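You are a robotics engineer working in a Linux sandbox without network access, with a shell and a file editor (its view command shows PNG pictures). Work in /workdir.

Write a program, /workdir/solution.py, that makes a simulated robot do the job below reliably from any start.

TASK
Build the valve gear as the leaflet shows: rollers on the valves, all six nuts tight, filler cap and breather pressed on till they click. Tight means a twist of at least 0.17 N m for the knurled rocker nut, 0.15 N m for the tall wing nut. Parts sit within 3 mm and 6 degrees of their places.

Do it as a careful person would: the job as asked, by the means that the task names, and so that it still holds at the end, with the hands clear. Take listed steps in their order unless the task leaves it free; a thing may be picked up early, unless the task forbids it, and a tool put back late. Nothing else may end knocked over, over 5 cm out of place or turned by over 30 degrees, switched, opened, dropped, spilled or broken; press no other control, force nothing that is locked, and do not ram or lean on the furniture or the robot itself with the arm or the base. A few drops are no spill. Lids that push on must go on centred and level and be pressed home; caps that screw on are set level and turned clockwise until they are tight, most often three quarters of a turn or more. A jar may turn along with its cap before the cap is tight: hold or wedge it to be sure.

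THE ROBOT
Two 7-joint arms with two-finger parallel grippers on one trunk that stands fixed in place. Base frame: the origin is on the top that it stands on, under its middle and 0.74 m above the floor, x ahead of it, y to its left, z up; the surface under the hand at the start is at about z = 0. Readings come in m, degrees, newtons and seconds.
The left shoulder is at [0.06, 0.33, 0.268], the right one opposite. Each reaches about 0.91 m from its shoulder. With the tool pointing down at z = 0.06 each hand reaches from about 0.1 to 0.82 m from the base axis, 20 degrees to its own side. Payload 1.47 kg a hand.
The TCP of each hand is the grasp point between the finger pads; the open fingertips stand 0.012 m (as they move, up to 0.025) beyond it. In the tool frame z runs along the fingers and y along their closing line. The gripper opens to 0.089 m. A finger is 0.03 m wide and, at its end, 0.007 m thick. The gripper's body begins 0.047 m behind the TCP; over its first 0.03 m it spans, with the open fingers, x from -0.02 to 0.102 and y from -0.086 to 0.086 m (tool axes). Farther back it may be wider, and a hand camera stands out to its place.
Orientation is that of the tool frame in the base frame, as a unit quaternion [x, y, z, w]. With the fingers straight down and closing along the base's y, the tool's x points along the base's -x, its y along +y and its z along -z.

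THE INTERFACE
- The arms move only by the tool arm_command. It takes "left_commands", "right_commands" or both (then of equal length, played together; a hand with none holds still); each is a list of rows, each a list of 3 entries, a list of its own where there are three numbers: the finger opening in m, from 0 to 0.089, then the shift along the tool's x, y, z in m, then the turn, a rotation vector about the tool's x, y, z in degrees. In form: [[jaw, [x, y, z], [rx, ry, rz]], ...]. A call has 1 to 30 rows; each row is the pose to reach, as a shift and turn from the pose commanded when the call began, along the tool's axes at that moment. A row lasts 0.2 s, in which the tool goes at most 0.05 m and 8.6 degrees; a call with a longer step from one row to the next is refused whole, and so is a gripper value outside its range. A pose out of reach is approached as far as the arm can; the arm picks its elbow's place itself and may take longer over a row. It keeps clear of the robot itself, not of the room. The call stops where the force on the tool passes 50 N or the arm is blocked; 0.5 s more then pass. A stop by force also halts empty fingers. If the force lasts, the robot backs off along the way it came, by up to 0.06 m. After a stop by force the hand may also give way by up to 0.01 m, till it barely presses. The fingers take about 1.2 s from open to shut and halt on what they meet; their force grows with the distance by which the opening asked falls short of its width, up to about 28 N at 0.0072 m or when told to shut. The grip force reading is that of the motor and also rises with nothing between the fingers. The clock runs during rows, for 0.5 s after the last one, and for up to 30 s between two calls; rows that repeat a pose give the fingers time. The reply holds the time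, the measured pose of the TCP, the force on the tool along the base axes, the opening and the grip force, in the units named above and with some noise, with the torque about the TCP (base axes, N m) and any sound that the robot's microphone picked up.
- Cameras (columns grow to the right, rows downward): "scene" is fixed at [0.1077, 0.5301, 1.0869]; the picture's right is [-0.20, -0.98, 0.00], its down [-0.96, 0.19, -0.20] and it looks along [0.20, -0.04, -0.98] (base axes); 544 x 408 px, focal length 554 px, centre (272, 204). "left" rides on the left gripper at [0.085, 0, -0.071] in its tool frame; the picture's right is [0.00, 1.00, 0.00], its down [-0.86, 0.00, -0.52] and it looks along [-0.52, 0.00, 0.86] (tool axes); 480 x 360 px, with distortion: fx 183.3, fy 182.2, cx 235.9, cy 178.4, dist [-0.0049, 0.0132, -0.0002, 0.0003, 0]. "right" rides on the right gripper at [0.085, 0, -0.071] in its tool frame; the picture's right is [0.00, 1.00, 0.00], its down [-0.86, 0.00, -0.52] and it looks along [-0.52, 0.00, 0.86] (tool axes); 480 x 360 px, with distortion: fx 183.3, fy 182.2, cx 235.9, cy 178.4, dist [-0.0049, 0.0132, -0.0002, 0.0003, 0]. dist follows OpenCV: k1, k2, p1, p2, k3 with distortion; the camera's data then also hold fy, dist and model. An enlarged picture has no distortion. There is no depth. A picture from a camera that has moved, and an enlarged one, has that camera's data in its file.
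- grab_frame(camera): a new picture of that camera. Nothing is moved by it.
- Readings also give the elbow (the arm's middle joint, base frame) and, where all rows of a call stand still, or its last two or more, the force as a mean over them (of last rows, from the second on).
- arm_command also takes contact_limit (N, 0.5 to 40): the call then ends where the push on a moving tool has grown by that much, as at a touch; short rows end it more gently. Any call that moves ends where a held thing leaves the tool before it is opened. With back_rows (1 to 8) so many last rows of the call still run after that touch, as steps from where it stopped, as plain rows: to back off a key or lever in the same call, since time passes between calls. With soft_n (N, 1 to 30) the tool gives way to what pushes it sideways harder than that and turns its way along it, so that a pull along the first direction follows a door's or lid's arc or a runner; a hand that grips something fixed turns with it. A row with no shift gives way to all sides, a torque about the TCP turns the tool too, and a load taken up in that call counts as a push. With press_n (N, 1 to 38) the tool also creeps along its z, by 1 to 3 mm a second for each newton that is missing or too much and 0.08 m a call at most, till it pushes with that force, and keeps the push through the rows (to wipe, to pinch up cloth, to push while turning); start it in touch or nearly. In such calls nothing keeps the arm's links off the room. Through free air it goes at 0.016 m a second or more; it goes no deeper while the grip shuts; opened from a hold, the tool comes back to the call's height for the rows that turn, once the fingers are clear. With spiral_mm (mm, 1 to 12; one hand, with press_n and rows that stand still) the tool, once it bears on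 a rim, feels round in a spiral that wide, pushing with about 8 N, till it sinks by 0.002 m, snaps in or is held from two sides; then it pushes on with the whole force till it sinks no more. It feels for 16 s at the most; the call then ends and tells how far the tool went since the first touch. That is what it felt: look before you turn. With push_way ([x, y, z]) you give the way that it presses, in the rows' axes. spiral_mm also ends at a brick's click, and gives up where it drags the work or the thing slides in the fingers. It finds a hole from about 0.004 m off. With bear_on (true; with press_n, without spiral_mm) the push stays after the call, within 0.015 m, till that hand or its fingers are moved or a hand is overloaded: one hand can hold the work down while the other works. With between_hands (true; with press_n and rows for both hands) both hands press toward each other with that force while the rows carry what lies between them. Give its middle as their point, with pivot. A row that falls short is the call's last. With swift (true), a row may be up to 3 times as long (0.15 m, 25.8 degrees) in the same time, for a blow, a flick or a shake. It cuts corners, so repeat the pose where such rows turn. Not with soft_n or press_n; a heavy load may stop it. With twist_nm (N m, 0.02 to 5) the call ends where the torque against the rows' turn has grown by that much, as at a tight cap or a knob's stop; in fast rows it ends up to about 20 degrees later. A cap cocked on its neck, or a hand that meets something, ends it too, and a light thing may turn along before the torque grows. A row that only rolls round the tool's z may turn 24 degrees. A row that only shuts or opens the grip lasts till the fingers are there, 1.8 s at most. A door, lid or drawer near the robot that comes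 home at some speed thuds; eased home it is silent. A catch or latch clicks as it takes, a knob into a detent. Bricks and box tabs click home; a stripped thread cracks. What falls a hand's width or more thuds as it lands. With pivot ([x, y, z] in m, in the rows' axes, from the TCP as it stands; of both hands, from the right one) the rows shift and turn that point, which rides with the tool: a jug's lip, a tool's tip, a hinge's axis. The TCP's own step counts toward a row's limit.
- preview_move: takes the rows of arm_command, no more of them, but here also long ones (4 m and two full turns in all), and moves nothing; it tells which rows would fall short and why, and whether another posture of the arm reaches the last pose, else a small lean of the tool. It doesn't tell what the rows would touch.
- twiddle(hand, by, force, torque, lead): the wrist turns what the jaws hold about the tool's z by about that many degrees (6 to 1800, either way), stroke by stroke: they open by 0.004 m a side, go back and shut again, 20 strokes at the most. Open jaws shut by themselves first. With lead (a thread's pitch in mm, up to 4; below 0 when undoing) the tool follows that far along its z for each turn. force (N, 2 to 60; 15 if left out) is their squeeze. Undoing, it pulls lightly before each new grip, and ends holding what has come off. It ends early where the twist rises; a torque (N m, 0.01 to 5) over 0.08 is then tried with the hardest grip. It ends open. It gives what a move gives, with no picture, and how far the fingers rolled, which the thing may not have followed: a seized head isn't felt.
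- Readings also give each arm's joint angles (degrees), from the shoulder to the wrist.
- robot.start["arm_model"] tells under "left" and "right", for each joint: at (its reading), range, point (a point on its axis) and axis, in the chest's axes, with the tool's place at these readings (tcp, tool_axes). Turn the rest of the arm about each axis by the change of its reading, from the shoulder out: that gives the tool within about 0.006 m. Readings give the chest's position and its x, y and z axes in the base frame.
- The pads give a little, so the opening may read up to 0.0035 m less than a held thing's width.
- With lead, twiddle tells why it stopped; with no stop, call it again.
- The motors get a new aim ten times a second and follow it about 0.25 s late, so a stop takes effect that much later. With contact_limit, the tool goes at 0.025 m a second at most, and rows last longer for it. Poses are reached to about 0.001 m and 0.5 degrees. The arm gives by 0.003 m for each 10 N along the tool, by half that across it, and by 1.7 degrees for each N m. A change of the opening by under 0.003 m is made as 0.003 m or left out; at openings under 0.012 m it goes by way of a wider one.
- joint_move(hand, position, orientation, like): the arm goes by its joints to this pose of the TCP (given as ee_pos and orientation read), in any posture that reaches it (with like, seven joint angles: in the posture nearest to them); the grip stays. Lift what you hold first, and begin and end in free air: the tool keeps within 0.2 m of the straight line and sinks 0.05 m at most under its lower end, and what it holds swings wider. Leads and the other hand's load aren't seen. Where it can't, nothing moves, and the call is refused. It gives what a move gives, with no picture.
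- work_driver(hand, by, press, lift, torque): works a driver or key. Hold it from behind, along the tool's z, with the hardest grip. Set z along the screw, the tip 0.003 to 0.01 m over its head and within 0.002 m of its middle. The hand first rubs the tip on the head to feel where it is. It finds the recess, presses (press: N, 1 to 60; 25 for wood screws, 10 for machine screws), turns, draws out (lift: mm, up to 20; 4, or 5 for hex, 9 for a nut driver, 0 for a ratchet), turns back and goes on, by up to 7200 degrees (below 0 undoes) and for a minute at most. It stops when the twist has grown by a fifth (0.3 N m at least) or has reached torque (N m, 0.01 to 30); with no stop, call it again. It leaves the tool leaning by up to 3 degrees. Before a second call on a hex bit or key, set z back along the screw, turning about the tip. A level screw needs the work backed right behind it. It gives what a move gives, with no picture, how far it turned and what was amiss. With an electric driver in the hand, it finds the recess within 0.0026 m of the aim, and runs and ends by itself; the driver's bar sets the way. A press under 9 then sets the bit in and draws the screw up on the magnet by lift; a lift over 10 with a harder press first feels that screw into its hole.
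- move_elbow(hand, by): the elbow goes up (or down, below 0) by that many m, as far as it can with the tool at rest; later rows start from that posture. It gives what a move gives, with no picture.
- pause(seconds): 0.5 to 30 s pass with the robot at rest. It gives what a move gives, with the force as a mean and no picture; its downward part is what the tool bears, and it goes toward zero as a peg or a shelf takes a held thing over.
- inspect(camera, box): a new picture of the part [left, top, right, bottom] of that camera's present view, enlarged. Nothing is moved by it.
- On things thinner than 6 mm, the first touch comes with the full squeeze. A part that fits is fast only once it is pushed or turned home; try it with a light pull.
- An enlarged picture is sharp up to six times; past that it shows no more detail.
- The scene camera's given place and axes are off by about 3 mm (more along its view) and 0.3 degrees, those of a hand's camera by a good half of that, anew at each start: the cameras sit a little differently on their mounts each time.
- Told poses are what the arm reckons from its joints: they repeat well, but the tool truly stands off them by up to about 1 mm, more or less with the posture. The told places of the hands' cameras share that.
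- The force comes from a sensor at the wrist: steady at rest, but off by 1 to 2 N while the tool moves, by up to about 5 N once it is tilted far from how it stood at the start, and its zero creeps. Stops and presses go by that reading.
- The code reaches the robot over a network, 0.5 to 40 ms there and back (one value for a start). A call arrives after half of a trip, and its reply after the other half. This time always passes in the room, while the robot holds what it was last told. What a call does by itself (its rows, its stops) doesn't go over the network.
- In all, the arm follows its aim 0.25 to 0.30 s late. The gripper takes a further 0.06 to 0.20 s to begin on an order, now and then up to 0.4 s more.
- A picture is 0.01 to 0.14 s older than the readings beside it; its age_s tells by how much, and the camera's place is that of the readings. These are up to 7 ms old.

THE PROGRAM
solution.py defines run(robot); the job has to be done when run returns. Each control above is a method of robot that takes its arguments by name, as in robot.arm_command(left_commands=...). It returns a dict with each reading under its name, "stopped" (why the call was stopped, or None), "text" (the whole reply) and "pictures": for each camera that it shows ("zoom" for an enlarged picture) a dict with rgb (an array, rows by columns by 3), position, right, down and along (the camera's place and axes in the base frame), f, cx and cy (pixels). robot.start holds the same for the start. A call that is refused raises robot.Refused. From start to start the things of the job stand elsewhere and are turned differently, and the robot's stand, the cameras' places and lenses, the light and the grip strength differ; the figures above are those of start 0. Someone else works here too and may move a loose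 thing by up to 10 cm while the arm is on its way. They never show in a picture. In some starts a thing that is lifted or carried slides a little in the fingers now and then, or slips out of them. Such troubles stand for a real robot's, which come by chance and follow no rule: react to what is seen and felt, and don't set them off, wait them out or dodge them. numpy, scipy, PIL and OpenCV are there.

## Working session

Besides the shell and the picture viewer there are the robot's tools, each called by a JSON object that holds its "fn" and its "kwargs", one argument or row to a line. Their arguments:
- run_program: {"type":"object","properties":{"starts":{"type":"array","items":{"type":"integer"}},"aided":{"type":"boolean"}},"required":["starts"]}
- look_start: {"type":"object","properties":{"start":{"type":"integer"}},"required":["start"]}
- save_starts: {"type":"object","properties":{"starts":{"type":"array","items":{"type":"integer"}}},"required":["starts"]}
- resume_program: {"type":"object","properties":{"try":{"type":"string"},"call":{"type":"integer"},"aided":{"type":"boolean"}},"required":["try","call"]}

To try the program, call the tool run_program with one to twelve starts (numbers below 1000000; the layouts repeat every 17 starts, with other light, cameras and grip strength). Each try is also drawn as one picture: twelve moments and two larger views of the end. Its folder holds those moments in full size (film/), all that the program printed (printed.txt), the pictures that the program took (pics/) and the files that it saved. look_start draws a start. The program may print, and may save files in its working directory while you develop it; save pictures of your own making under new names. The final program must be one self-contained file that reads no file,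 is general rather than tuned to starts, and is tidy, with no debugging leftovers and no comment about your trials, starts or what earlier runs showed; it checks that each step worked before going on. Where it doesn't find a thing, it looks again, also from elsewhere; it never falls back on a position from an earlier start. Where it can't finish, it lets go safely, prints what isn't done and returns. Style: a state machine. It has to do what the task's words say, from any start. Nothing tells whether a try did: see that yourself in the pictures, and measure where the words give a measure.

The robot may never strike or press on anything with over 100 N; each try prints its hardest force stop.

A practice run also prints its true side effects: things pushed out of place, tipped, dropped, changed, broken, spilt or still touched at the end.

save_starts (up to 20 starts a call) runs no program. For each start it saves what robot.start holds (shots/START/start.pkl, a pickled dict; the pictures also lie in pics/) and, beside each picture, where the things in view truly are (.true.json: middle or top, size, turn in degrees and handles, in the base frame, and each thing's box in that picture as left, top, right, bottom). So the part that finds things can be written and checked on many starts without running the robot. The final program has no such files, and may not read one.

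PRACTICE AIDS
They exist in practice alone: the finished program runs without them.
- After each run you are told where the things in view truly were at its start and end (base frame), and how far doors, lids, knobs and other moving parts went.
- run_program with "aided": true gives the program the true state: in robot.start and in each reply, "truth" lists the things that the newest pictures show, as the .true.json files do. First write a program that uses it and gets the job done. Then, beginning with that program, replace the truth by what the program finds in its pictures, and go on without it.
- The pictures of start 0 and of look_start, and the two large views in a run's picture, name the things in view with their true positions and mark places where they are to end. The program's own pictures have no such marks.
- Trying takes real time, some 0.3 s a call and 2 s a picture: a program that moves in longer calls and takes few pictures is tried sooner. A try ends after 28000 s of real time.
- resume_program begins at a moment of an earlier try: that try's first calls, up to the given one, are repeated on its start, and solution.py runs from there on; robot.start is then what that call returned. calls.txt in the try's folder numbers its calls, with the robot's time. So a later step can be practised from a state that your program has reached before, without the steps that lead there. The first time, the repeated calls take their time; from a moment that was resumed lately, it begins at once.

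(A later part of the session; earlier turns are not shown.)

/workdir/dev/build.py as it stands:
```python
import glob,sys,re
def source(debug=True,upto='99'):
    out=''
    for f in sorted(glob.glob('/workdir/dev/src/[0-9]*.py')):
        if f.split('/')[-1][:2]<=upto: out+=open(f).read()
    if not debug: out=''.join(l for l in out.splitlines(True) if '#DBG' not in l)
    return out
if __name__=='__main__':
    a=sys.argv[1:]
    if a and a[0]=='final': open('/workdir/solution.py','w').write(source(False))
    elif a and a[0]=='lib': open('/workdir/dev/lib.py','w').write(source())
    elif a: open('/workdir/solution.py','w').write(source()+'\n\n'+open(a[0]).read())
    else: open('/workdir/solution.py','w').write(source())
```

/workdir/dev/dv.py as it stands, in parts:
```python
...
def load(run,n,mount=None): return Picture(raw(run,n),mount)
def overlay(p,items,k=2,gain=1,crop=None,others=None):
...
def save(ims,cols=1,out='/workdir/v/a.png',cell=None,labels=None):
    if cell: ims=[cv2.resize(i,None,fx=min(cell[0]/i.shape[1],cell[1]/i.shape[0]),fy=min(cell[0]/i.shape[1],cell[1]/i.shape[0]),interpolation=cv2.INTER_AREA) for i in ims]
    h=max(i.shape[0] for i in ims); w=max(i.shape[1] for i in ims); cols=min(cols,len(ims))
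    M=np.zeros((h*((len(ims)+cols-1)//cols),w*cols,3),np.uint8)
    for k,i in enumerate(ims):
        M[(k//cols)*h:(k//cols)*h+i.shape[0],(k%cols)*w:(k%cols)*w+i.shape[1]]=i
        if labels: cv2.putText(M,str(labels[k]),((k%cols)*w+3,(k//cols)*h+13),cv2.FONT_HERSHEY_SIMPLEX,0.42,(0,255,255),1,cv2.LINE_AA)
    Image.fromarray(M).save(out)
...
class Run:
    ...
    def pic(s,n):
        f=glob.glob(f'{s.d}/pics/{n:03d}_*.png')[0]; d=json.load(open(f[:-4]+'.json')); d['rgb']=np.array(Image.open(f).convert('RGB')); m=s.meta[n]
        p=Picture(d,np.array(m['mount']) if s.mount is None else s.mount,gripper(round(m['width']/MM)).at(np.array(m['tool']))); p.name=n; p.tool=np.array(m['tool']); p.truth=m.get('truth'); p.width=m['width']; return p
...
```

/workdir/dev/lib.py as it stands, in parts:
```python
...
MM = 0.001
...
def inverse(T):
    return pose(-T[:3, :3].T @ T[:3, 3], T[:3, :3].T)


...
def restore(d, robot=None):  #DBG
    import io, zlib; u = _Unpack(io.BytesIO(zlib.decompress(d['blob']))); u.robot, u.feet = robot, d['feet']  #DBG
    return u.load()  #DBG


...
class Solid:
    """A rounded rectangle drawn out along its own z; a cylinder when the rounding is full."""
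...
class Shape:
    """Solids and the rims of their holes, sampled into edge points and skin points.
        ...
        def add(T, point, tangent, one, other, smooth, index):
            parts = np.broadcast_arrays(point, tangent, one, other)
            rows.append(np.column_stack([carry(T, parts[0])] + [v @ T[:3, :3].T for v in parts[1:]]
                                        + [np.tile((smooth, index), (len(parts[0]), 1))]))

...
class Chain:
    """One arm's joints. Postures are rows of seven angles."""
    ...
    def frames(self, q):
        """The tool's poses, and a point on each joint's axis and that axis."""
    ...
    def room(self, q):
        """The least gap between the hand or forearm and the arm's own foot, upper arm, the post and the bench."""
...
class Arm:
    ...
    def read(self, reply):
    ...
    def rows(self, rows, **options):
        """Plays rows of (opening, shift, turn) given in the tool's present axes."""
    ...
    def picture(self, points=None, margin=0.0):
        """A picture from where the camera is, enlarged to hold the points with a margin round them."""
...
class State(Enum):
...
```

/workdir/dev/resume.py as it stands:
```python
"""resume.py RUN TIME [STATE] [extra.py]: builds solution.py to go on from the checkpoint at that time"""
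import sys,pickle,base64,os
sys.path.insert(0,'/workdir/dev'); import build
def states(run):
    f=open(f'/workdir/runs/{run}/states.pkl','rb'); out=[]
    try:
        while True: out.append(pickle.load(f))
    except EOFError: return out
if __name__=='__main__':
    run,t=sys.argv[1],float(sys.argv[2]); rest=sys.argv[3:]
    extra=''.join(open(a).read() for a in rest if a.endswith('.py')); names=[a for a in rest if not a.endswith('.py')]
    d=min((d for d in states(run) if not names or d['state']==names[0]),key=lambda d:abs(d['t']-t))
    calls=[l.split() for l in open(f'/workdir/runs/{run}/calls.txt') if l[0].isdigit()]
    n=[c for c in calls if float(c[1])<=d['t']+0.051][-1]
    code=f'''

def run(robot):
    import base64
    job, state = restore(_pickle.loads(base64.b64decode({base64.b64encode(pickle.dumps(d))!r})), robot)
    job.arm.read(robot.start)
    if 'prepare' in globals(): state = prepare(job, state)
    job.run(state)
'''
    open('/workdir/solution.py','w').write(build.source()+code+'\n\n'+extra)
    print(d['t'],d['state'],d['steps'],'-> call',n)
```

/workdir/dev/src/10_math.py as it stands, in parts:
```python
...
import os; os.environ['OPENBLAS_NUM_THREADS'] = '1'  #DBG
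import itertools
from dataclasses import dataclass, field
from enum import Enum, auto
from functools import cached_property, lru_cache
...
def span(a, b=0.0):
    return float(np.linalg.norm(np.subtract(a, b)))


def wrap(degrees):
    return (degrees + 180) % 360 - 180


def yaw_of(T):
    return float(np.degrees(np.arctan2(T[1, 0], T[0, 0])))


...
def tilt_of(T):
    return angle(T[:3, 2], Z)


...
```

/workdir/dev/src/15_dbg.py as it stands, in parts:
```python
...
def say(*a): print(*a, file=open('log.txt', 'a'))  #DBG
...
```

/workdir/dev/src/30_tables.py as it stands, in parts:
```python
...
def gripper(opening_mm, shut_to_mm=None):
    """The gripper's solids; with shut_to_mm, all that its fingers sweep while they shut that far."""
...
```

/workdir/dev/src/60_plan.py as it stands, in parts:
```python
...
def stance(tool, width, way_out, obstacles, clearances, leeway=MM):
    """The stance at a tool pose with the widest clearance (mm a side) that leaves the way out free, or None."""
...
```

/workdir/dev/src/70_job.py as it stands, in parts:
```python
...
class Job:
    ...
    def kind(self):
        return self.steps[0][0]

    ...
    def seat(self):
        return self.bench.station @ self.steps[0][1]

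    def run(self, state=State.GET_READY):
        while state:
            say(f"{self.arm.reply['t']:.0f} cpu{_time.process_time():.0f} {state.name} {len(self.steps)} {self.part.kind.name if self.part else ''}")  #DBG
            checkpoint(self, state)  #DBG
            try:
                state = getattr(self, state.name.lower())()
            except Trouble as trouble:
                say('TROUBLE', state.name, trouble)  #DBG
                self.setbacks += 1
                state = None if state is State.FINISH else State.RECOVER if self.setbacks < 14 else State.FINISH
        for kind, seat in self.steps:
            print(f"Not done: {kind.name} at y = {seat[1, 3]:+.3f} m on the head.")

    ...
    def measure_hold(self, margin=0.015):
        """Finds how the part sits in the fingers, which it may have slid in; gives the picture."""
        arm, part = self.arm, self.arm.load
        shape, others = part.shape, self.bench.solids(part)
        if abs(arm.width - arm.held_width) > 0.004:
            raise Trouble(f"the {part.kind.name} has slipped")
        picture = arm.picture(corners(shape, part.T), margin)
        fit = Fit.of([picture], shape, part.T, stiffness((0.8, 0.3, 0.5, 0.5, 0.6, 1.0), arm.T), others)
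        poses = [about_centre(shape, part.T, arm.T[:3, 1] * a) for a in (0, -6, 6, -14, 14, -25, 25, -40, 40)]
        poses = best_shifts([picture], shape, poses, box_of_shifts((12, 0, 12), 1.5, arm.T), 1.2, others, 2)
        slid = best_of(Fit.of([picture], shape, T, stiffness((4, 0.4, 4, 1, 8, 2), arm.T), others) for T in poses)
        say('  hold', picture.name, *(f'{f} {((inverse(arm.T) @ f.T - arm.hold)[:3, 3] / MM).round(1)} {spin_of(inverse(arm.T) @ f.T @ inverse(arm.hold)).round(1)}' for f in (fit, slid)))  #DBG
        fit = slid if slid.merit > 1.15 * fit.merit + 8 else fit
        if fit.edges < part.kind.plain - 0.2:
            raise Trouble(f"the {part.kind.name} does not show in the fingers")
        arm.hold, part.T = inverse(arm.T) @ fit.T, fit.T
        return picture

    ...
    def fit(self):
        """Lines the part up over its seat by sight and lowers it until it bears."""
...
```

```bash
cd /workdir && grep -v '^   spot' runs/014_start0/log.txt | cut -c1-260 | head -60
```

```text
0 cpu0 GET_READY 20 
  swing (387.9,52.3,306.4) yaw -179.9 tilt 0.0v [  43.    5.    7.   98.   -1.   77. -130.] -> (250.0,-600.0,360.0) yaw 150.0 tilt 0.0v [-55. -28.   0. 122.  -0.  86. 155.] 0.0
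station <(288.6,493.7,0.6) yaw 0.2 tilt 0.1 m5696 e0.44 t0.80>
  head view (288.4,491.9,3.6) yaw 0.1 tilt 0.1
  head view (289.2,492.8,2.6) yaw -0.0 tilt 0.2
  head view (289.2,490.5,3.0) yaw -0.0 tilt 0.4
  head view (287.9,490.4,2.0) yaw 0.1 tilt 0.2
calibrated (288.8,491.4,0.5) yaw 0.0 tilt 0.1 [-0.6 -0.4  2.4]
29 cpu6 SEARCH 20 
  swing (201.4,239.6,243.7) yaw -131.3 tilt 21.5v [   5.  -46.   15.  149.   12.   98. -120.] -> (-77.1,428.3,242.9) yaw -90.2 tilt 22.2v [ -47. -100.  -47.  142.  -33.  130. -152.] 0.2
known: shrod [325, 210, 39] 0.00; shrod [325, 250, 39] 0.00; shrod [325, 290, 39] 0.00; shrod [325, 330, 39] 0.00; g nut [253, 215, 61] 0.00; g nut [253, 325, 61] 0.00; cover [450, 329, 43] 0.35; asket [450, 683, 9] 0.66; d nut [123, 714, 5] 0.52; ocker [160, 
64 cpu20 CHOOSE 20 
64 cpu20 MEASURE 20 pushrod
  swing (-77.0,428.4,243.0) yaw -90.2 tilt 22.1v [ -46. -101.  -46.  142.  -33.  130. -151.] -> (325.3,237.0,200.0) yaw -90.2 tilt 6.0v [ 22. -35.   1. 152.  -5.  65. -65.] 0.2
  examined pushrod [38, 40] <(325.2,210.2,3.7) yaw 6.8 tilt 0.4 m63 e0.58 t0.78> from (324.9,210.4,4.9) yaw 0.0 tilt 0.1
70 cpu20 PLAN 20 pushrod
  plan seat (325.8,210.2,83.8) yaw -128.1 tilt 0.4v pitch 0 open 0.02 0.1
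70 cpu20 PICK 20 pushrod
  pre-grasp 44 <(324.3,209.6,4.0) yaw 7.0 tilt 0.5 m41 e0.62 t0.71> [-0.9 -0.6  0.3]
  gripped 0.008 [ 0.1 -0.3  0.4] [-0.   0.4 -0.3]
  hold 60 <(325.3,209.6,59.3) yaw 7.1 tilt 0.9 m22 e0.53 t0.46> [-0.8 -0.5  0.5] [-0.5 -0.7 -0. ] <(316.2,198.5,54.3) yaw 4.2 tilt 23.3 m45 e0.51 t0.59> [13.6 -0.2  5.6] [-0.3 22.9  0.4]
88 cpu21 FIT 20 pushrod
  hold 70 <(313.2,432.2,56.0) yaw 90.3 tilt 1.5 m65 e0.39 t0.88> [-0.7  0.1  0.1] [ 0.5 -0.7 -0.9] <(318.5,426.5,56.0) yaw 86.1 tilt 26.0 m61 e0.34 t0.85> [ 6.5  0.4 -3.1] [-0.1 26.3  0.2]
  head <(289.0,491.9,0.6) yaw 0.1 tilt 0.2 m1434 e0.43 t0.75> [0.3 0.5 0.1] error 1.6
  lowered 0 to 24.7 [-0.2  0.2  0.3] [-0.04, -0.02, 0.0] stopped in row 11 (left hand): the force on the tool changed by as much as was asked; the commanded pose now lies on the row's line, as far along as the tool got
  hold 82 <(313.4,432.6,55.5) yaw 90.4 tilt 0.8 m66 e0.36 t0.92> [-0.7  0.   0.2] [-0.  -0.7  0. ] <(311.2,434.8,74.1) yaw 89.9 tilt 9.3 m75 e0.55 t0.77> [-10.7   0.1 -15.7] [ 0.  -9.2  0. ]
  head <(289.1,492.0,0.5) yaw 0.1 tilt 0.2 m1382 e0.43 t0.75> [0.3 0.6 0.1] error 0.8
  lowered 1 to 24.5 [-0.1  0.3  0.5] [-0.07, -0.03, 0.01] stopped in row 11 (left hand): the force on the tool changed by as much as was asked; the commanded pose now lies on the row's line, as far along as the tool got
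  spiral to -16.7 40.0, -200.0]
the left tool went since the first touch: [-0.001, -0.0007, -0.0439]
chest position: [0.0001, 0.0001, 0.268]
chest axes: [[1.0, 0.0, 0.0001], [0.0, 1.0, 0.0002], [-0.0001, -0.0002, 1.0]]
126 cpu21 FASTEN 20 pushrod
130 cpu21 CHECK 20 pushrod
  check 93 <(315.3,429.9,13.9) yaw 91.8 tilt 3.9 m62 e0.63 t1.00> [ 1.4 -1.5 -1.1] [-1.3 -3.8  0.4]
130 cpu21 CHOOSE 19 pushrod
130 cpu21 MEASURE 19 pushrod
  examined pushrod [95, 98] <(324.9,251.1,3.7) yaw -1.3 tilt 1.0 m71 e0.53 t0.97> from (324.9,250.4,4.9) yaw 0.0 tilt 0.1
  examined filler cap [100, 102] <(278.2,274.9,21.9) yaw 14.7 tilt 0.1 m404 e0.82 t0.98> from (278.5,275.3,23.2) yaw -0.8 tilt 1.9
140 cpu23 PLAN 19 pushrod
  plan seat (325.4,249.7,83.8) yaw -106.3 tilt 1.0v pitch 0 open 0.02 0.1
140 cpu23 PICK 19 pushrod
  pre-grasp 106 <(325.5,250.6,3.8) yaw -1.3 tilt 0.9 m55 e0.66 t0.91> [ 0.6 -0.5  0.1]
  gripped 0.0077 [-0.4  0.8  0.2] [ 0.5 -0.8  0.2]
  hold 121 <(325.6,251.3,59.2) yaw -1.2 tilt 2.2 m50 e0.65 t0.60> [-0.5 -0.4 -0. ] [-0.4 -1.2 -0. ] <(320.4,234.3,56.3) yaw -3.1 tilt 22.2 m68 e0.59 t0.70> [17.3 -0.1  2.6] [-0.8 23.1  0.7]
158 cpu23 FIT 19 pushrod
  hold 130 <(312.4,471.0,55.8) yaw 75.0 tilt 0.8 m70 e0.41 t0.90> [-0.4  0.7  0.2] [ 0.1 -0.5 -0.1] <(304.6,475.5,69.3) yaw 75.2 tilt 4.3 m82 e0.55 t0.80> [-14.1   0.5  -8.6] [ 0.2 -4.1 -0.4]
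  head <(288.8,492.2,0.4) yaw 0.1 tilt 0.2 m1662 e0.46 t0.80> [ 0.1  0.8 -0.1] error 1.5
  lowered 0 to 27.7 [-0.2  0.9  0.7] [-0.1, 0.03, 0.05] stopped in row 9 (left hand): the force on the tool changed by as much as was asked; the commanded pose now lies on the row's line, as far along as the tool got
  hold 144 <(312.6,471.7,55.7) yaw 74.9 tilt 0.9 m70 e0.43 t0.88> [-0.8  0.1  0.2] [ 0.  -0.7 -0. ] <(307.2,474.7,70.9) yaw 75.0 tilt 3.4 m74 e0.54 t0.78> [-12.5   0.  -11.5] [ 0.2 -3.2 -0.3]
  head <(289.0,492.0,0.4) yaw 0.1 tilt 0.2 m1660 e0.46 t0.80> [ 0.2  0.6 -0. ] error 1.4
  lowered 1 to 28.5 [0.2 0.4 0.2] [-0.07, 0.03, 0.03] stopped in row 9 (left hand): the force on the tool changed by as much as was asked; the commanded pose now lies on the row's line, as far along as the tool got
  spiral to -16.4 : [140.0, -200.0]
the left tool went since the first touch: [0.0, 0.0006, -0.0464]
chest position: [0.0001, 0.0001, 0.268]
chest axes: [[1.0, 0.0, 0.0001], [0.0, 1.0, 0.0001], [-0.0001, -0.0001, 1.0]]
198 cpu24 FASTEN 19 pushrod
202 cpu24 CHECK 19 pushrod
  check 154 <(314.3,472.1,14.2) yaw 73.3 tilt 1.9 m50 e0.50 t1.00> [ 0.5  0.7 -0.8] [-1.8 -0.9 -0.6]
202 cpu24 CHOOSE 18 pushrod
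```

```bash
cd /workdir && cat > dev/ih.py <<'EOF'
"""ih.py RUN n1 n2 ...: in-hand pictures, plain and with the gripper and the held part drawn"""
from dv import *
import resume
run=sys.argv[1]; R=Run(run); ims=[]
S=resume.states(run)
for n in map(int,sys.argv[2:]):
    p=R.pic(n); t=R.meta[n]['t']
    g=gripper(round(p.width/MM)); 
    sh=Shape([Solid(f,h,r,'black') for f,h,r,o in zip(g.frames,g.half,g.radius,g.opaque) if o][3:])
    items=[(sh,p.tool)]
    d=[d for d in S if d['t']<=t+0.01][-1]; job,st=restore(d)
    if job.arm.load: items.append((job.arm.load.shape,p.tool@job.arm.hold))
    elif st is State.PICK: items.append((job.part.shape,p.tool@inverse(job.stance.grasp.G)))
    p.hand=None
    ims+= [overlay(p,[],1,1.5),overlay(p,items,1,1.5)]
save(ims,4 if len(ims)>4 else 2,cell=(480,360))
EOF
./py dev/ih.py 014_start0 60 121
```

```text
(no output)
```

View /workdir/v/a.png

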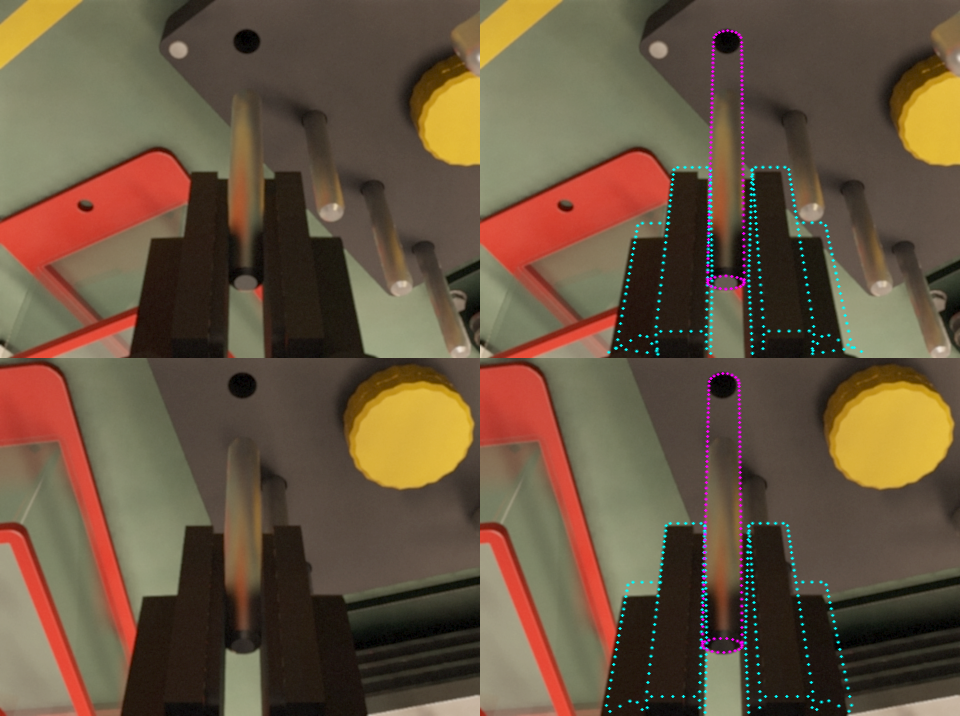

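```bash
cd /workdir && python3 - <<'EOF'
p='/workdir/dev/src/70_job.py'; s=open(p).read()
s=s.replace("fit = slid if slid.merit > 1.15 * fit.merit + 8 else fit","fit = slid if slid.edges > fit.edges + 0.25 and slid.merit > fit.merit else fit")
s=s.replace("""        for kind, seat in self.steps:
            print(f"Not done: {kind.name} at y = {seat[1, 3]:+.3f} m on the head.")""","""        if self.steps:
            left = Counter(kind.name for kind, _ in self.steps)
            print("Not done:", ", ".join(f"{name} ({count})" for name, count in left.items()))""")
s=s.replace("""        say('  hold', picture.name,""","""        say('  true', true_of(picture, part))  #DBG
        say('  hold', picture.name,""")
open(p,'w').write(s)
p='/workdir/dev/src/10_math.py'; s=open(p).read()
s=s.replace("import itertools\n","import itertools\nfrom collections import Counter\n")
open(p,'w').write(s)
p='/workdir/dev/src/15_dbg.py'; s=open(p).read()
s+='''def true_of(picture, part):  #DBG
    c = [t for t in picture.truth or [] if part.kind.name.split()[-1] in t['name'].split() and ('guide' in t['name']) == ('guide' in part.kind.name) and ('nut' in t['name']) == ('nut' in part.kind.name)]  #DBG
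    if not c: return ''  #DBG
    t = min(c, key=lambda t: span(t['centre'], part.centre))  #DBG
    return f"{((np.array(t['centre']) - part.centre) / MM).round(1)} yaw {wrap(t['yaw'] + 90 - yaw_of(part.T)):.0f} tilt {t.get('tilt')}/{tilt_of(part.T):.1f}"  #DBG
'''
open(p,'w').write(s)
EOF
python3 dev/build.py
```

```text
(no output)
```

{"fn": "run_program", "kwargs": {
  "starts": [0,3,10],
  "aided": true
}}

```text
start 0: the program ran to its end; ended at 435 s after 313 calls; force stops 0; side effects: twin rocker is still touched; picture: runs/015_start0/film.png
truly, at the start (base frame, m): pushrod middle [0.326, 0.331, 0.039], turned -90.0 degrees; rocker arm middle [0.148, 0.518, 0.01], turned 73.0 degrees; pushrod middle [0.326, 0.291, 0.039], turned -90.0 degrees; rocker arm middle [0.169, 0.434, 0.01], turned 106.0 degrees; pushrod middle [0.326, 0.251, 0.039], turned -90.0 degrees; rocker arm middle [0.347, 0.757, 0.018], turned -178.0 degrees; pushrod middle [0.326, 0.211, 0.039], turned -90.0 degrees; rocker arm middle [0.16, 0.661, 0.01], turned -102.0 degrees; pushrod guide middle [0.419, 0.496, 0.005], turned -39.0 degrees; pushrod guide middle [0.485, 0.508, 0.005], turned -98.0 degrees; cork gasket middle [0.45, 0.678, 0.014], turned -90.0 degrees; clear rocker cover middle [0.449, 0.33, 0.043], turned 81.0 degrees; knurled rocker nut middle [0.165, 0.588, 0.008], turned -62.0 degrees; knurled rocker nut middle [0.124, 0.716, 0.008], turned -72.0 degrees; knurled rocker nut middle [0.276, 0.734, 0.012], turned -64.0 degrees; knurled rocker nut middle [0.273, 0.68, 0.012], turned 73.0 degrees
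truly, at the end (base frame, m): rocker arm middle [0.15, 0.517, 0.408], turned 73.0 degrees; rocker arm middle [0.169, 0.434, 0.01], turned 106.0 degrees; rocker arm middle [0.347, 0.757, 0.018], turned -178.0 degrees; pushrod middle [0.315, 0.433, 0.049], turned 71.0 degrees; rocker arm middle [0.16, 0.661, 0.01], turned -102.0 degrees; pushrod guide middle [0.315, 0.452, 0.055], turned 90.0 degrees; pushrod guide middle [0.316, 0.533, 0.055], turned 90.0 degrees; cork gasket middle [0.45, 0.678, 0.014], turned -90.0 degrees; clear rocker cover middle [0.449, 0.33, 0.043], turned 81.0 degrees; knurled rocker nut middle [0.165, 0.588, 0.008], turned -62.0 degrees; knurled rocker nut middle [0.124, 0.716, 0.008], turned -72.0 degrees; knurled rocker nut middle [0.276, 0.734, 0.012], turned -64.0 degrees; knurled rocker nut middle [0.273, 0.68, 0.012], turned 73.0 degrees; tall wing nut middle [0.254, 0.326, 0.062], turned -90.0 degrees; tall wing nut middle [0.254, 0.216, 0.062], turned -90.0 degrees; oil filler cap middle [0.279, 0.276, 0.03], turned -100.0 degrees
Not done: rocker (4), knurled nut (4), gasket (1), cover (1), wing nut (2), breather (1), filler cap (1)

start 3: the program ran to its end; ended at 1114 s after 730 calls; force stops 0; side effects: none; picture: runs/015_start3/film.png
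truly, at the start (base frame, m): pushrod middle [0.326, 0.33, 0.039], turned -90.0 degrees; rocker arm middle [0.281, 0.738, 0.017], turned -81.0 degrees; pushrod middle [0.326, 0.29, 0.039], turned -90.0 degrees; rocker arm middle [0.127, 0.668, 0.01], turned 58.0 degrees; pushrod middle [0.326, 0.25, 0.039], turned -90.0 degrees; rocker arm middle [0.343, 0.618, 0.013], turned -108.0 degrees; pushrod middle [0.326, 0.21, 0.039], turned -90.0 degrees; rocker arm middle [0.156, 0.764, 0.01], turned 42.0 degrees; pushrod guide middle [0.38, 0.499, 0.005], turned -157.0 degrees; pushrod guide middle [0.473, 0.514, 0.005], turned -66.0 degrees; cork gasket middle [0.45, 0.677, 0.014], turned -90.0 degrees; clear rocker cover middle [0.431, 0.335, 0.043], turned -82.0 degrees; knurled rocker nut middle [0.368, 0.549, 0.008], turned -126.0 degrees; knurled rocker nut middle [0.075, 0.567, 0.008], turned -60.0 degrees; knurled rocker nut middle [0.173, 0.511, 0.008], turned -45.0 degrees; knurled rocker nut middle [0.402, 0.815, 0.008], turned -80.0 degrees
truly, at the end (base frame, m): pushrod middle [0.316, 0.553, 0.049], turned 141.0 degrees; rocker arm middle [0.291, 0.473, 0.088], turned -89.0 degrees; rocker arm middle [0.29, 0.512, 0.088], turned -87.0 degrees; rocker arm middle [0.343, 0.618, 0.013], turned -108.0 degrees; pushrod middle [0.315, 0.433, 0.049], turned 161.0 degrees; rocker arm middle [0.291, 0.432, 0.088], turned -90.0 degrees; pushrod guide middle [0.316, 0.452, 0.055], turned -90.0 degrees; pushrod guide middle [0.316, 0.533, 0.055], turned -90.0 degrees; cork gasket middle [0.45, 0.677, 0.014], turned -90.0 degrees; clear rocker cover middle [0.431, 0.335, 0.043], turned -82.0 degrees; knurled rocker nut middle [0.368, 0.549, 0.008], turned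 -126.0 degrees; knurled rocker nut middle [0.075, 0.567, 0.008], turned -60.0 degrees; knurled rocker nut middle [0.173, 0.511, 0.008], turned -45.0 degrees; knurled rocker nut middle [0.402, 0.815, 0.008], turned -80.0 degrees; tall wing nut middle [0.254, 0.325, 0.062], turned -90.0 degrees; tall wing nut middle [0.254, 0.215, 0.062], turned -90.0 degrees
Not done: rocker (1), knurled nut (4), gasket (1), cover (1), wing nut (2), breather (1), filler cap (1)

start 10: the program ran to its end; ended at 531 s after 385 calls; force stops 0; side effects: twin guide is still touched; picture: runs/015_start10/film.png
truly, at the start (base frame, m): pushrod middle [0.326, 0.331, 0.039], turned -90.0 degrees; rocker arm middle [0.369, 0.833, 0.01], turned 96.0 degrees; pushrod middle [0.326, 0.291, 0.039], turned -90.0 degrees; rocker arm middle [0.116, 0.781, 0.01], turned 77.0 degrees; pushrod middle [0.326, 0.251, 0.039], turned -90.0 degrees; rocker arm middle [0.284, 0.742, 0.016], turned -74.0 degrees; pushrod middle [0.326, 0.211, 0.039], turned -90.0 degrees; rocker arm middle [0.202, 0.581, 0.01], turned -23.0 degrees; pushrod guide middle [0.118, 0.574, 0.005], turned 54.0 degrees; pushrod guide middle [0.137, 0.465, 0.005], turned -77.0 degrees; cork gasket middle [0.45, 0.678, 0.014], turned -90.0 degrees; clear rocker cover middle [0.427, 0.385, 0.043], turned -81.0 degrees; knurled rocker nut middle [0.217, 0.682, 0.008], turned -91.0 degrees; knurled rocker nut middle [0.253, 0.826, 0.008], turned 104.0 degrees; knurled rocker nut middle [0.085, 0.668, 0.008], turned 124.0 degrees; knurled rocker nut middle [0.288, 0.629, 0.008], turned 83.0 degrees
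truly, at the end (base frame, m): pushrod middle [0.315, 0.553, 0.049], turned 70.0 degrees; rocker arm middle [0.369, 0.833, 0.01], turned 96.0 degrees; pushrod middle [0.315, 0.513, 0.049], turned -159.0 degrees; rocker arm middle [0.116, 0.781, 0.01], turned 77.0 degrees; pushrod middle [0.315, 0.472, 0.049], turned -25.0 degrees; rocker arm middle [0.284, 0.742, 0.016], turned -74.0 degrees; pushrod middle [0.315, 0.433, 0.049], turned 62.0 degrees; rocker arm middle [0.202, 0.581, 0.01], turned -23.0 degrees; pushrod guide middle [0.316, 0.453, 0.055], turned -90.0 degrees; pushrod guide middle [0.111, 0.511, 0.396], turned -120.0 degrees; cork gasket middle [0.45, 0.678, 0.014], turned -90.0 degrees; clear rocker cover middle [0.427, 0.385, 0.043], turned -81.0 degrees; knurled rocker nut middle [0.217, 0.682, 0.008], turned -91.0 degrees; knurled rocker nut middle [0.253, 0.826, 0.008], turned 104.0 degrees; knurled rocker nut middle [0.085, 0.668, 0.008], turned 124.0 degrees; knurled rocker nut middle [0.288, 0.629, 0.008], turned 83.0 degrees
Not done: pushrod guide (1), rocker (4), knurled nut (4), gasket (1), cover (1), wing nut (2), breather (1), filler cap (1)
```

```bash
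cd /workdir && grep -v '^   spot' runs/015_start0/log.txt | cut -c1-230 | sed -n '12,34p'; echo ...;  grep -v '^   spot' runs/015_start0/log.txt | cut -c1-200 | tail -62 | head -40
```

```text
65 cpu16 CHOOSE 20 
65 cpu16 MEASURE 20 pushrod
  swing (71.9,523.0,227.4) yaw -135.5 tilt 28.3v [-84. -30.   2. 144.  -3.  94. 146.] -> (344.2,228.7,200.0) yaw -135.5 tilt 6.0v [  22.  -34.    1.  153.   -6.   59. -110.] 0.0
  examined pushrod [39, 41] <(325.0,210.6,4.1) yaw -10.8 tilt 0.6 m70 e0.63 t0.80> from (324.9,210.3,4.9) yaw 0.0 tilt 0.1
74 cpu17 PLAN 20 pushrod
  plan seat (324.7,209.8,84.2) yaw -160.8 tilt 0.6v pitch 0 open 0.02 0.2
74 cpu17 PICK 20 pushrod
  pre-grasp 45 <(324.7,210.6,4.0) yaw -10.8 tilt 0.5 m33 e0.51 t0.74> [-0.3 -0.  -0.1]
  gripped 0.0077 [0.  0.2 0.1] [-0.1  0.6 -0.1]
  true [ 1.4 -1.2  0.2] yaw 11 tilt 0/0.5
  hold 61 <(326.0,210.5,59.0) yaw -10.8 tilt 1.1 m33 e0.64 t0.46> [-0.9 -1.4  0.3] [ 0.5 -0.8  0. ] <(306.4,203.9,62.8) yaw -17.3 tilt 39.9 m41 e0.54 t0.55> [19.8 -1.2 -3.4] [ 0.1 40.2 -0.2]
92 cpu17 FIT 20 pushrod
  swing (324.1,210.1,199.8) yaw -160.9 tilt 0.6v [  28.  -35.   -4.  152.   -3.   63. -134.] -> (313.8,430.9,200.0) yaw -0.0 tilt 1.3v [-25. -40.   3. 156.   3.  63. -25.] 0.1
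  true [ 1.2 -0.4  1.1] yaw 11 tilt 1/0.5
  hold 73 <(314.1,430.2,55.0) yaw 150.3 tilt 0.5 m66 e0.54 t0.90> [0.3 1.4 0.3] [-0.5 -0.4 -0. ] <(310.8,429.7,42.1) yaw 146.0 tilt 20.1 m57 e0.47 t0.87> [-3.2  1.9 13.3] [-2.4 20.1  2.9]
  head <(289.2,491.9,0.3) yaw 0.0 tilt 0.2 m1379 e0.49 t0.76> [ 0.3  0.6 -0.1] error 1.7
  lowered 0 to -1.5 [-0.5 -0.2  2.4] [-0.13, -0.02, 0.0] None
113 cpu17 FASTEN 20 pushrod
116 cpu17 CHECK 20 pushrod
  check 83 <(313.5,431.9,12.3) yaw 149.9 tilt 0.9 m39 e0.65 t0.95> [-0.4  0.5 -2.6] [ 0.1  0.8 -0.4]
116 cpu17 CHOOSE 19 pushrod
116 cpu17 MEASURE 19 pushrod
  swing (298.3,249.7,199.9) yaw 0.5 tilt 6.0v [ -9. -42.  22. 154.  16.  73.   2.] -> (249.8,228.8,200.0) yaw 49.2 tilt 21.4v [ 67. -40. -11. 156. 151. -52. -59.] 0.2
...
384 cpu27 CHOOSE 14 pushrod guide
384 cpu27 MEASURE 14 rocker
  swing (106.9,543.8,199.4) yaw 1.4 tilt 12.5v [-71. -40.  -7. 154.  -2.  78. -74.] -> (97.5,524.6,200.0) yaw -44.9 tilt 12.9v [-120.  -34.   16.  152. -156.  -57.   17.] 0.2
view failed joint_move was refused: it found no way there; nothing moved
  swing (106.9,543.8,199.4) yaw 1.4 tilt 12.5v [-71. -40.  -7. 154.  -2.  78. -74.] -> (44.8,515.3,200.0) yaw 1.6 tilt 30.0v [-153.  -52.   21.  160.   35.   96. -146.] 0.4
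  examined rocker [307, 313] <(149.5,517.0,1.4) yaw 163.5 tilt 0.3 m463 e0.66 t0.90> from (146.9,516.9,-0.9) yaw 163.4 tilt 2.4
392 cpu30 PLAN 14 rocker
  preview (146.3,517.8,30.4) yaw 163.4 tilt 9.9v left hand would fall short: row 1 (row 1: the arm would meet the robot's body; short by 0.099 m and 130.0 degrees; another posture of the arm reaches t
  plan seat (146.3,517.8,30.4) yaw 163.4 tilt 9.9v pitch -10 open 0.033 1.2
392 cpu30 PICK 14 rocker
  swing (45.2,515.1,199.0) yaw 1.6 tilt 30.0v [-145.  -51.   15.  161.   32.   93. -141.] -> (138.8,519.8,200.0) yaw 163.4 tilt 9.9v [-112.  -23.   23.  144. -159.  -61. -118.] 0.3
TROUBLE PICK joint_move was refused: it found no way there; nothing moved
396 cpu30 RECOVER 14 rocker
396 cpu30 CHOOSE 14 rocker
396 cpu30 MEASURE 14 rocker
396 cpu30 PLAN 14 rocker
  plan seat (146.3,517.8,30.4) yaw -16.6 tilt 9.9v pitch 10 open 0.033 1.4
396 cpu31 PICK 14 rocker
  swing (45.2,515.1,199.0) yaw 1.6 tilt 30.0v [-145.  -51.   15.  161.   32.   93. -141.] -> (138.8,519.8,200.0) yaw -16.6 tilt 9.9v [-112.  -22.   23.  144. -159.  -61.   62.] 0.3
  pre-grasp 320 <(149.7,517.7,1.2) yaw 163.4 tilt 0.2 m238 e0.70 t0.94> [ 0.2  0.6 -0.2]
  gripped 0.0208 [0.3 0.5 0.5] [-0.6 -0.4 -0.5]
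  true [-1.3  0.5 -0.9] yaw -0 tilt 0/0.2
  hold 332 <(149.7,516.9,55.8) yaw 163.4 tilt 0.5 m132 e0.61 t0.63> [0.2 0.4 0.6] [0.4 0.3 0. ] <(149.9,517.4,54.6) yaw 163.4 tilt 4.1 m123 e0.56 t0.64> [-0.  -0.2  1.8] [2.4 3.2 0.4]
417 cpu31 FIT 14 rocker
  swing (146.1,517.9,199.8) yaw -16.6 tilt 10.4v [-109.  -22.   22.  143. -159.  -61.   64.] -> (293.0,430.6,200.0) yaw -180.0 tilt 10.0v [-49. -39.  26. 151.  11.  74. 147.] 0.2
TROUBLE FIT joint_move was refused: it found no way there; nothing moved
418 cpu31 RECOVER 14 rocker
420 cpu31 FIT 14 rocker
  swing (146.3,517.7,240.4) yaw -16.6 tilt 10.4v [-109.  -24.   21.  139. -160.  -69.   66.] -> (293.0,430.6,200.0) yaw -180.0 tilt 10.0v [-49. -39.  26. 151.  11.  74. 147.] 0.2
TROUBLE FIT joint_move was refused: it found no way there; nothing moved
420 cpu31 RECOVER 14 rocker
422 cpu31 FIT 14 rocker
  swing (146.2,518.3,279.7) yaw -16.6 tilt 10.4v [-109.  -26.   20.  133. -161.  -76.   67.] -> (293.0,430.6,200.0) yaw -180.0 tilt 10.0v [-49. -39.  26. 151.  11.  74. 147.] 0.2
TROUBLE FIT joint_move was refused: it found no way there; nothing moved
422 cpu32 RECOVER 14 rocker
424 cpu32 FIT 14 rocker
  swing (146.3,518.1,320.1) yaw -16.6 tilt 10.4v [-109.  -26.   20.  127. -161.  -82.   69.] -> (293.0,430.6,200.0) yaw -180.0 tilt 10.0v [-49. -39.  26. 151.  11.  74. 147.] 0.4
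TROUBLE FIT joint_move was refused: it found no way there; nothing moved
424 cpu32 RECOVER 14 rocker
426 cpu32 FIT 14 rocker
```

```bash
cd /workdir && cat > dev/t.py <<'EOF'
from dv import *
import re
st=pickle.load(open('/workdir/shots/0/start.pkl','rb')); ch=Chain(st,'left'); rows=set()
for f in glob.glob('runs/01[45]_*/log.txt'):
    L=open(f).read().split('\n')
    for i,l in enumerate(L):
        if l.startswith('  swing') and i>2:
            a,b=[np.array([float(x) for x in m.split()]) for m in re.findall(r'\[([^\]]*)\]',l)]
            q=np.linspace(a,b,40); T=ch.frames(q)[0]; P=T[:,:3,3]; d=P[-1]-P[0]
            t=np.clip((P-P[0])@d/(d@d+1e-9),0,1); dev=np.linalg.norm(P-P[0]-t[:,None]*d,axis=1).max()
            rows.add(('refused' in L[i+1],round(dev,2),round(min(P[0,2],P[-1,2])-P[:,2].min(),2),round(ch.room(q).min(),2),int((a[5]<0)!=(b[5]<0)),round(np.abs(a-b).max()/10)*10))
for r in sorted(rows):
    if r[0] or r[1]>0.1 or r[4]: print(*r,end=' | ')
EOF
./py dev/t.py
```

```text
False 0.11 0.0 0.01 0 250 | False 0.11 0.0 0.03 0 90 | False 0.11 0.0 0.08 0 260 | False 0.11 0.0 0.1 0 90 | False 0.11 0.0 0.16 0 90 | False 0.13 0.0 -0.02 0 80 | False 0.13 0.0 0.01 0 60 | False 0.13 0.0 0.02 0 80 | False 0.13 0.0 0.02 0 290 | False 0.15 0.0 0.05 0 120 | False 0.15 0.0 0.11 0 130 | False 0.15 0.0 0.15 0 90 | False 0.16 0.0 -0.01 0 220 | False 0.17 0.0 0.04 0 90 | False 0.17 0.0 0.07 0 230 | False 0.18 0.0 0.04 0 90 | False 0.18 0.0 0.07 0 290 | False 0.2 0.0 0.05 0 90 | False 0.21 0.0 -0.03 0 170 | False 0.21 0.0 0.03 0 140 | False 0.22 0.0 0.02 0 260 | False 0.23 0.0 0.02 1 150 | False 0.23 0.0 0.03 0 120 | False 0.23 0.0 0.03 0 270 | False 0.23 0.0 0.05 1 140 | False 0.23 0.0 0.05 1 150 | False 0.23 0.01 0.02 1 160 | False 0.24 0.0 0.05 1 140 | False 0.24 0.0 0.07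 0 260 | False 0.25 0.0 0.02 1 150 | False 0.25 0.0 0.05 1 140 | False 0.25 0.0 0.05 1 150 | False 0.26 0.0 -0.09 0 140 | False 0.26 0.0 -0.03 0 270 | False 0.26 0.0 0.02 0 80 | False 0.26 0.0 0.03 0 190 | False 0.26 0.0 0.05 1 130 | False 0.26 0.0 0.05 1 140 | False 0.26 0.0 0.24 0 120 | False 0.27 0.0 0.03 1 160 | False 0.27 0.0 0.04 1 150 | False 0.27 0.0 0.05 1 160 | False 0.28 0.0 0.04 1 230 | False 0.29 0.0 -0.03 0 220 | False 0.29 0.0 0.05 1 160 | False 0.3 0.01 0.04 1 200 | False 0.32 0.0 0.03 0 270 | False 0.33 0.0 -0.06 0 190 | False 0.33 0.0 0.02 0 170 | False 0.34 0.0 0.04 0 120 | False 0.34 0.0 0.16 1 170 | False 0.36 0.0 0.02 0 270 | False 0.37 0.0 -0.0 0 200 | False 0.37 0.01 0.13 1 200 | False 0.4 0.0 0.04 0 150 | False 0.45 0.0 -0.1 0 200 | False 0.45 0.0 -0.06 0 150 | False 0.46 0.0 -0.09 0 210 | False 0.47 0.0 -0.08 0 170 | False 0.53 0.02 -0.09 0 260 | False 0.54 0.0 0.03 1 150 | True 0.04 0.0 0.01 0 50 | True 0.18 0.0 -0.06 0 260 | True 0.22 0.0 -0.08 0 270 | True 0.22 0.0 0.02 1 170 | True 0.22 0.0 0.04 1 160 | True 0.23 0.0 0.1 1 160 | True 0.24 0.0 0.1 1 160 | True 0.25 0.0 0.02 1 160 | True 0.25 0.0 0.05 1 150 | True 0.26 0.0 0.04 1 160 | True 0.27 0.0 0.04 1 150 | True 0.27 0.0 0.04 1 170 | True 0.27 0.0 0.05 1 160 | True 0.28 0.0 0.01 1 150 | True 0.28 0.0 0.02 1 220 | True 0.28 0.0 0.04 1 150 | True 0.28 0.0 0.04 1 220 | True 0.29 0.0 0.04 1 160 | True 0.29 0.0 0.05 1 170 | True 0.3 0.0 0.06 1 160 | True 0.3 0.0 0.06 1 170 | True 0.3 0.01 0.04 1 190 | True 0.31 0.0 0.01 1 190 | True 0.31 0.0 0.06 1 170 | True 0.31 0.0 0.07 1 160 | True 0.32 0.0 0.07 1 170 | True 0.33 0.0 -0.05 0 280 | True 0.33 0.0 0.09 1 160 | True 0.33 0.0 0.09 1 170 | True 0.33 0.0 0.1 1 170 | True 0.34 0.0 0.09 1 170 | True 0.35 0.0 0.09 1 170 | True 0.49 0.0 -0.11 0 220 |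 True 0.49 0.0 0.04 0 170 | True 0.5 0.0 -0.1 0 220 | True 0.51 0.01 -0.08 0 240 | True 0.53 0.0 -0.09 0 230 | True 0.58 0.0 -0.09 0 260 | 
```

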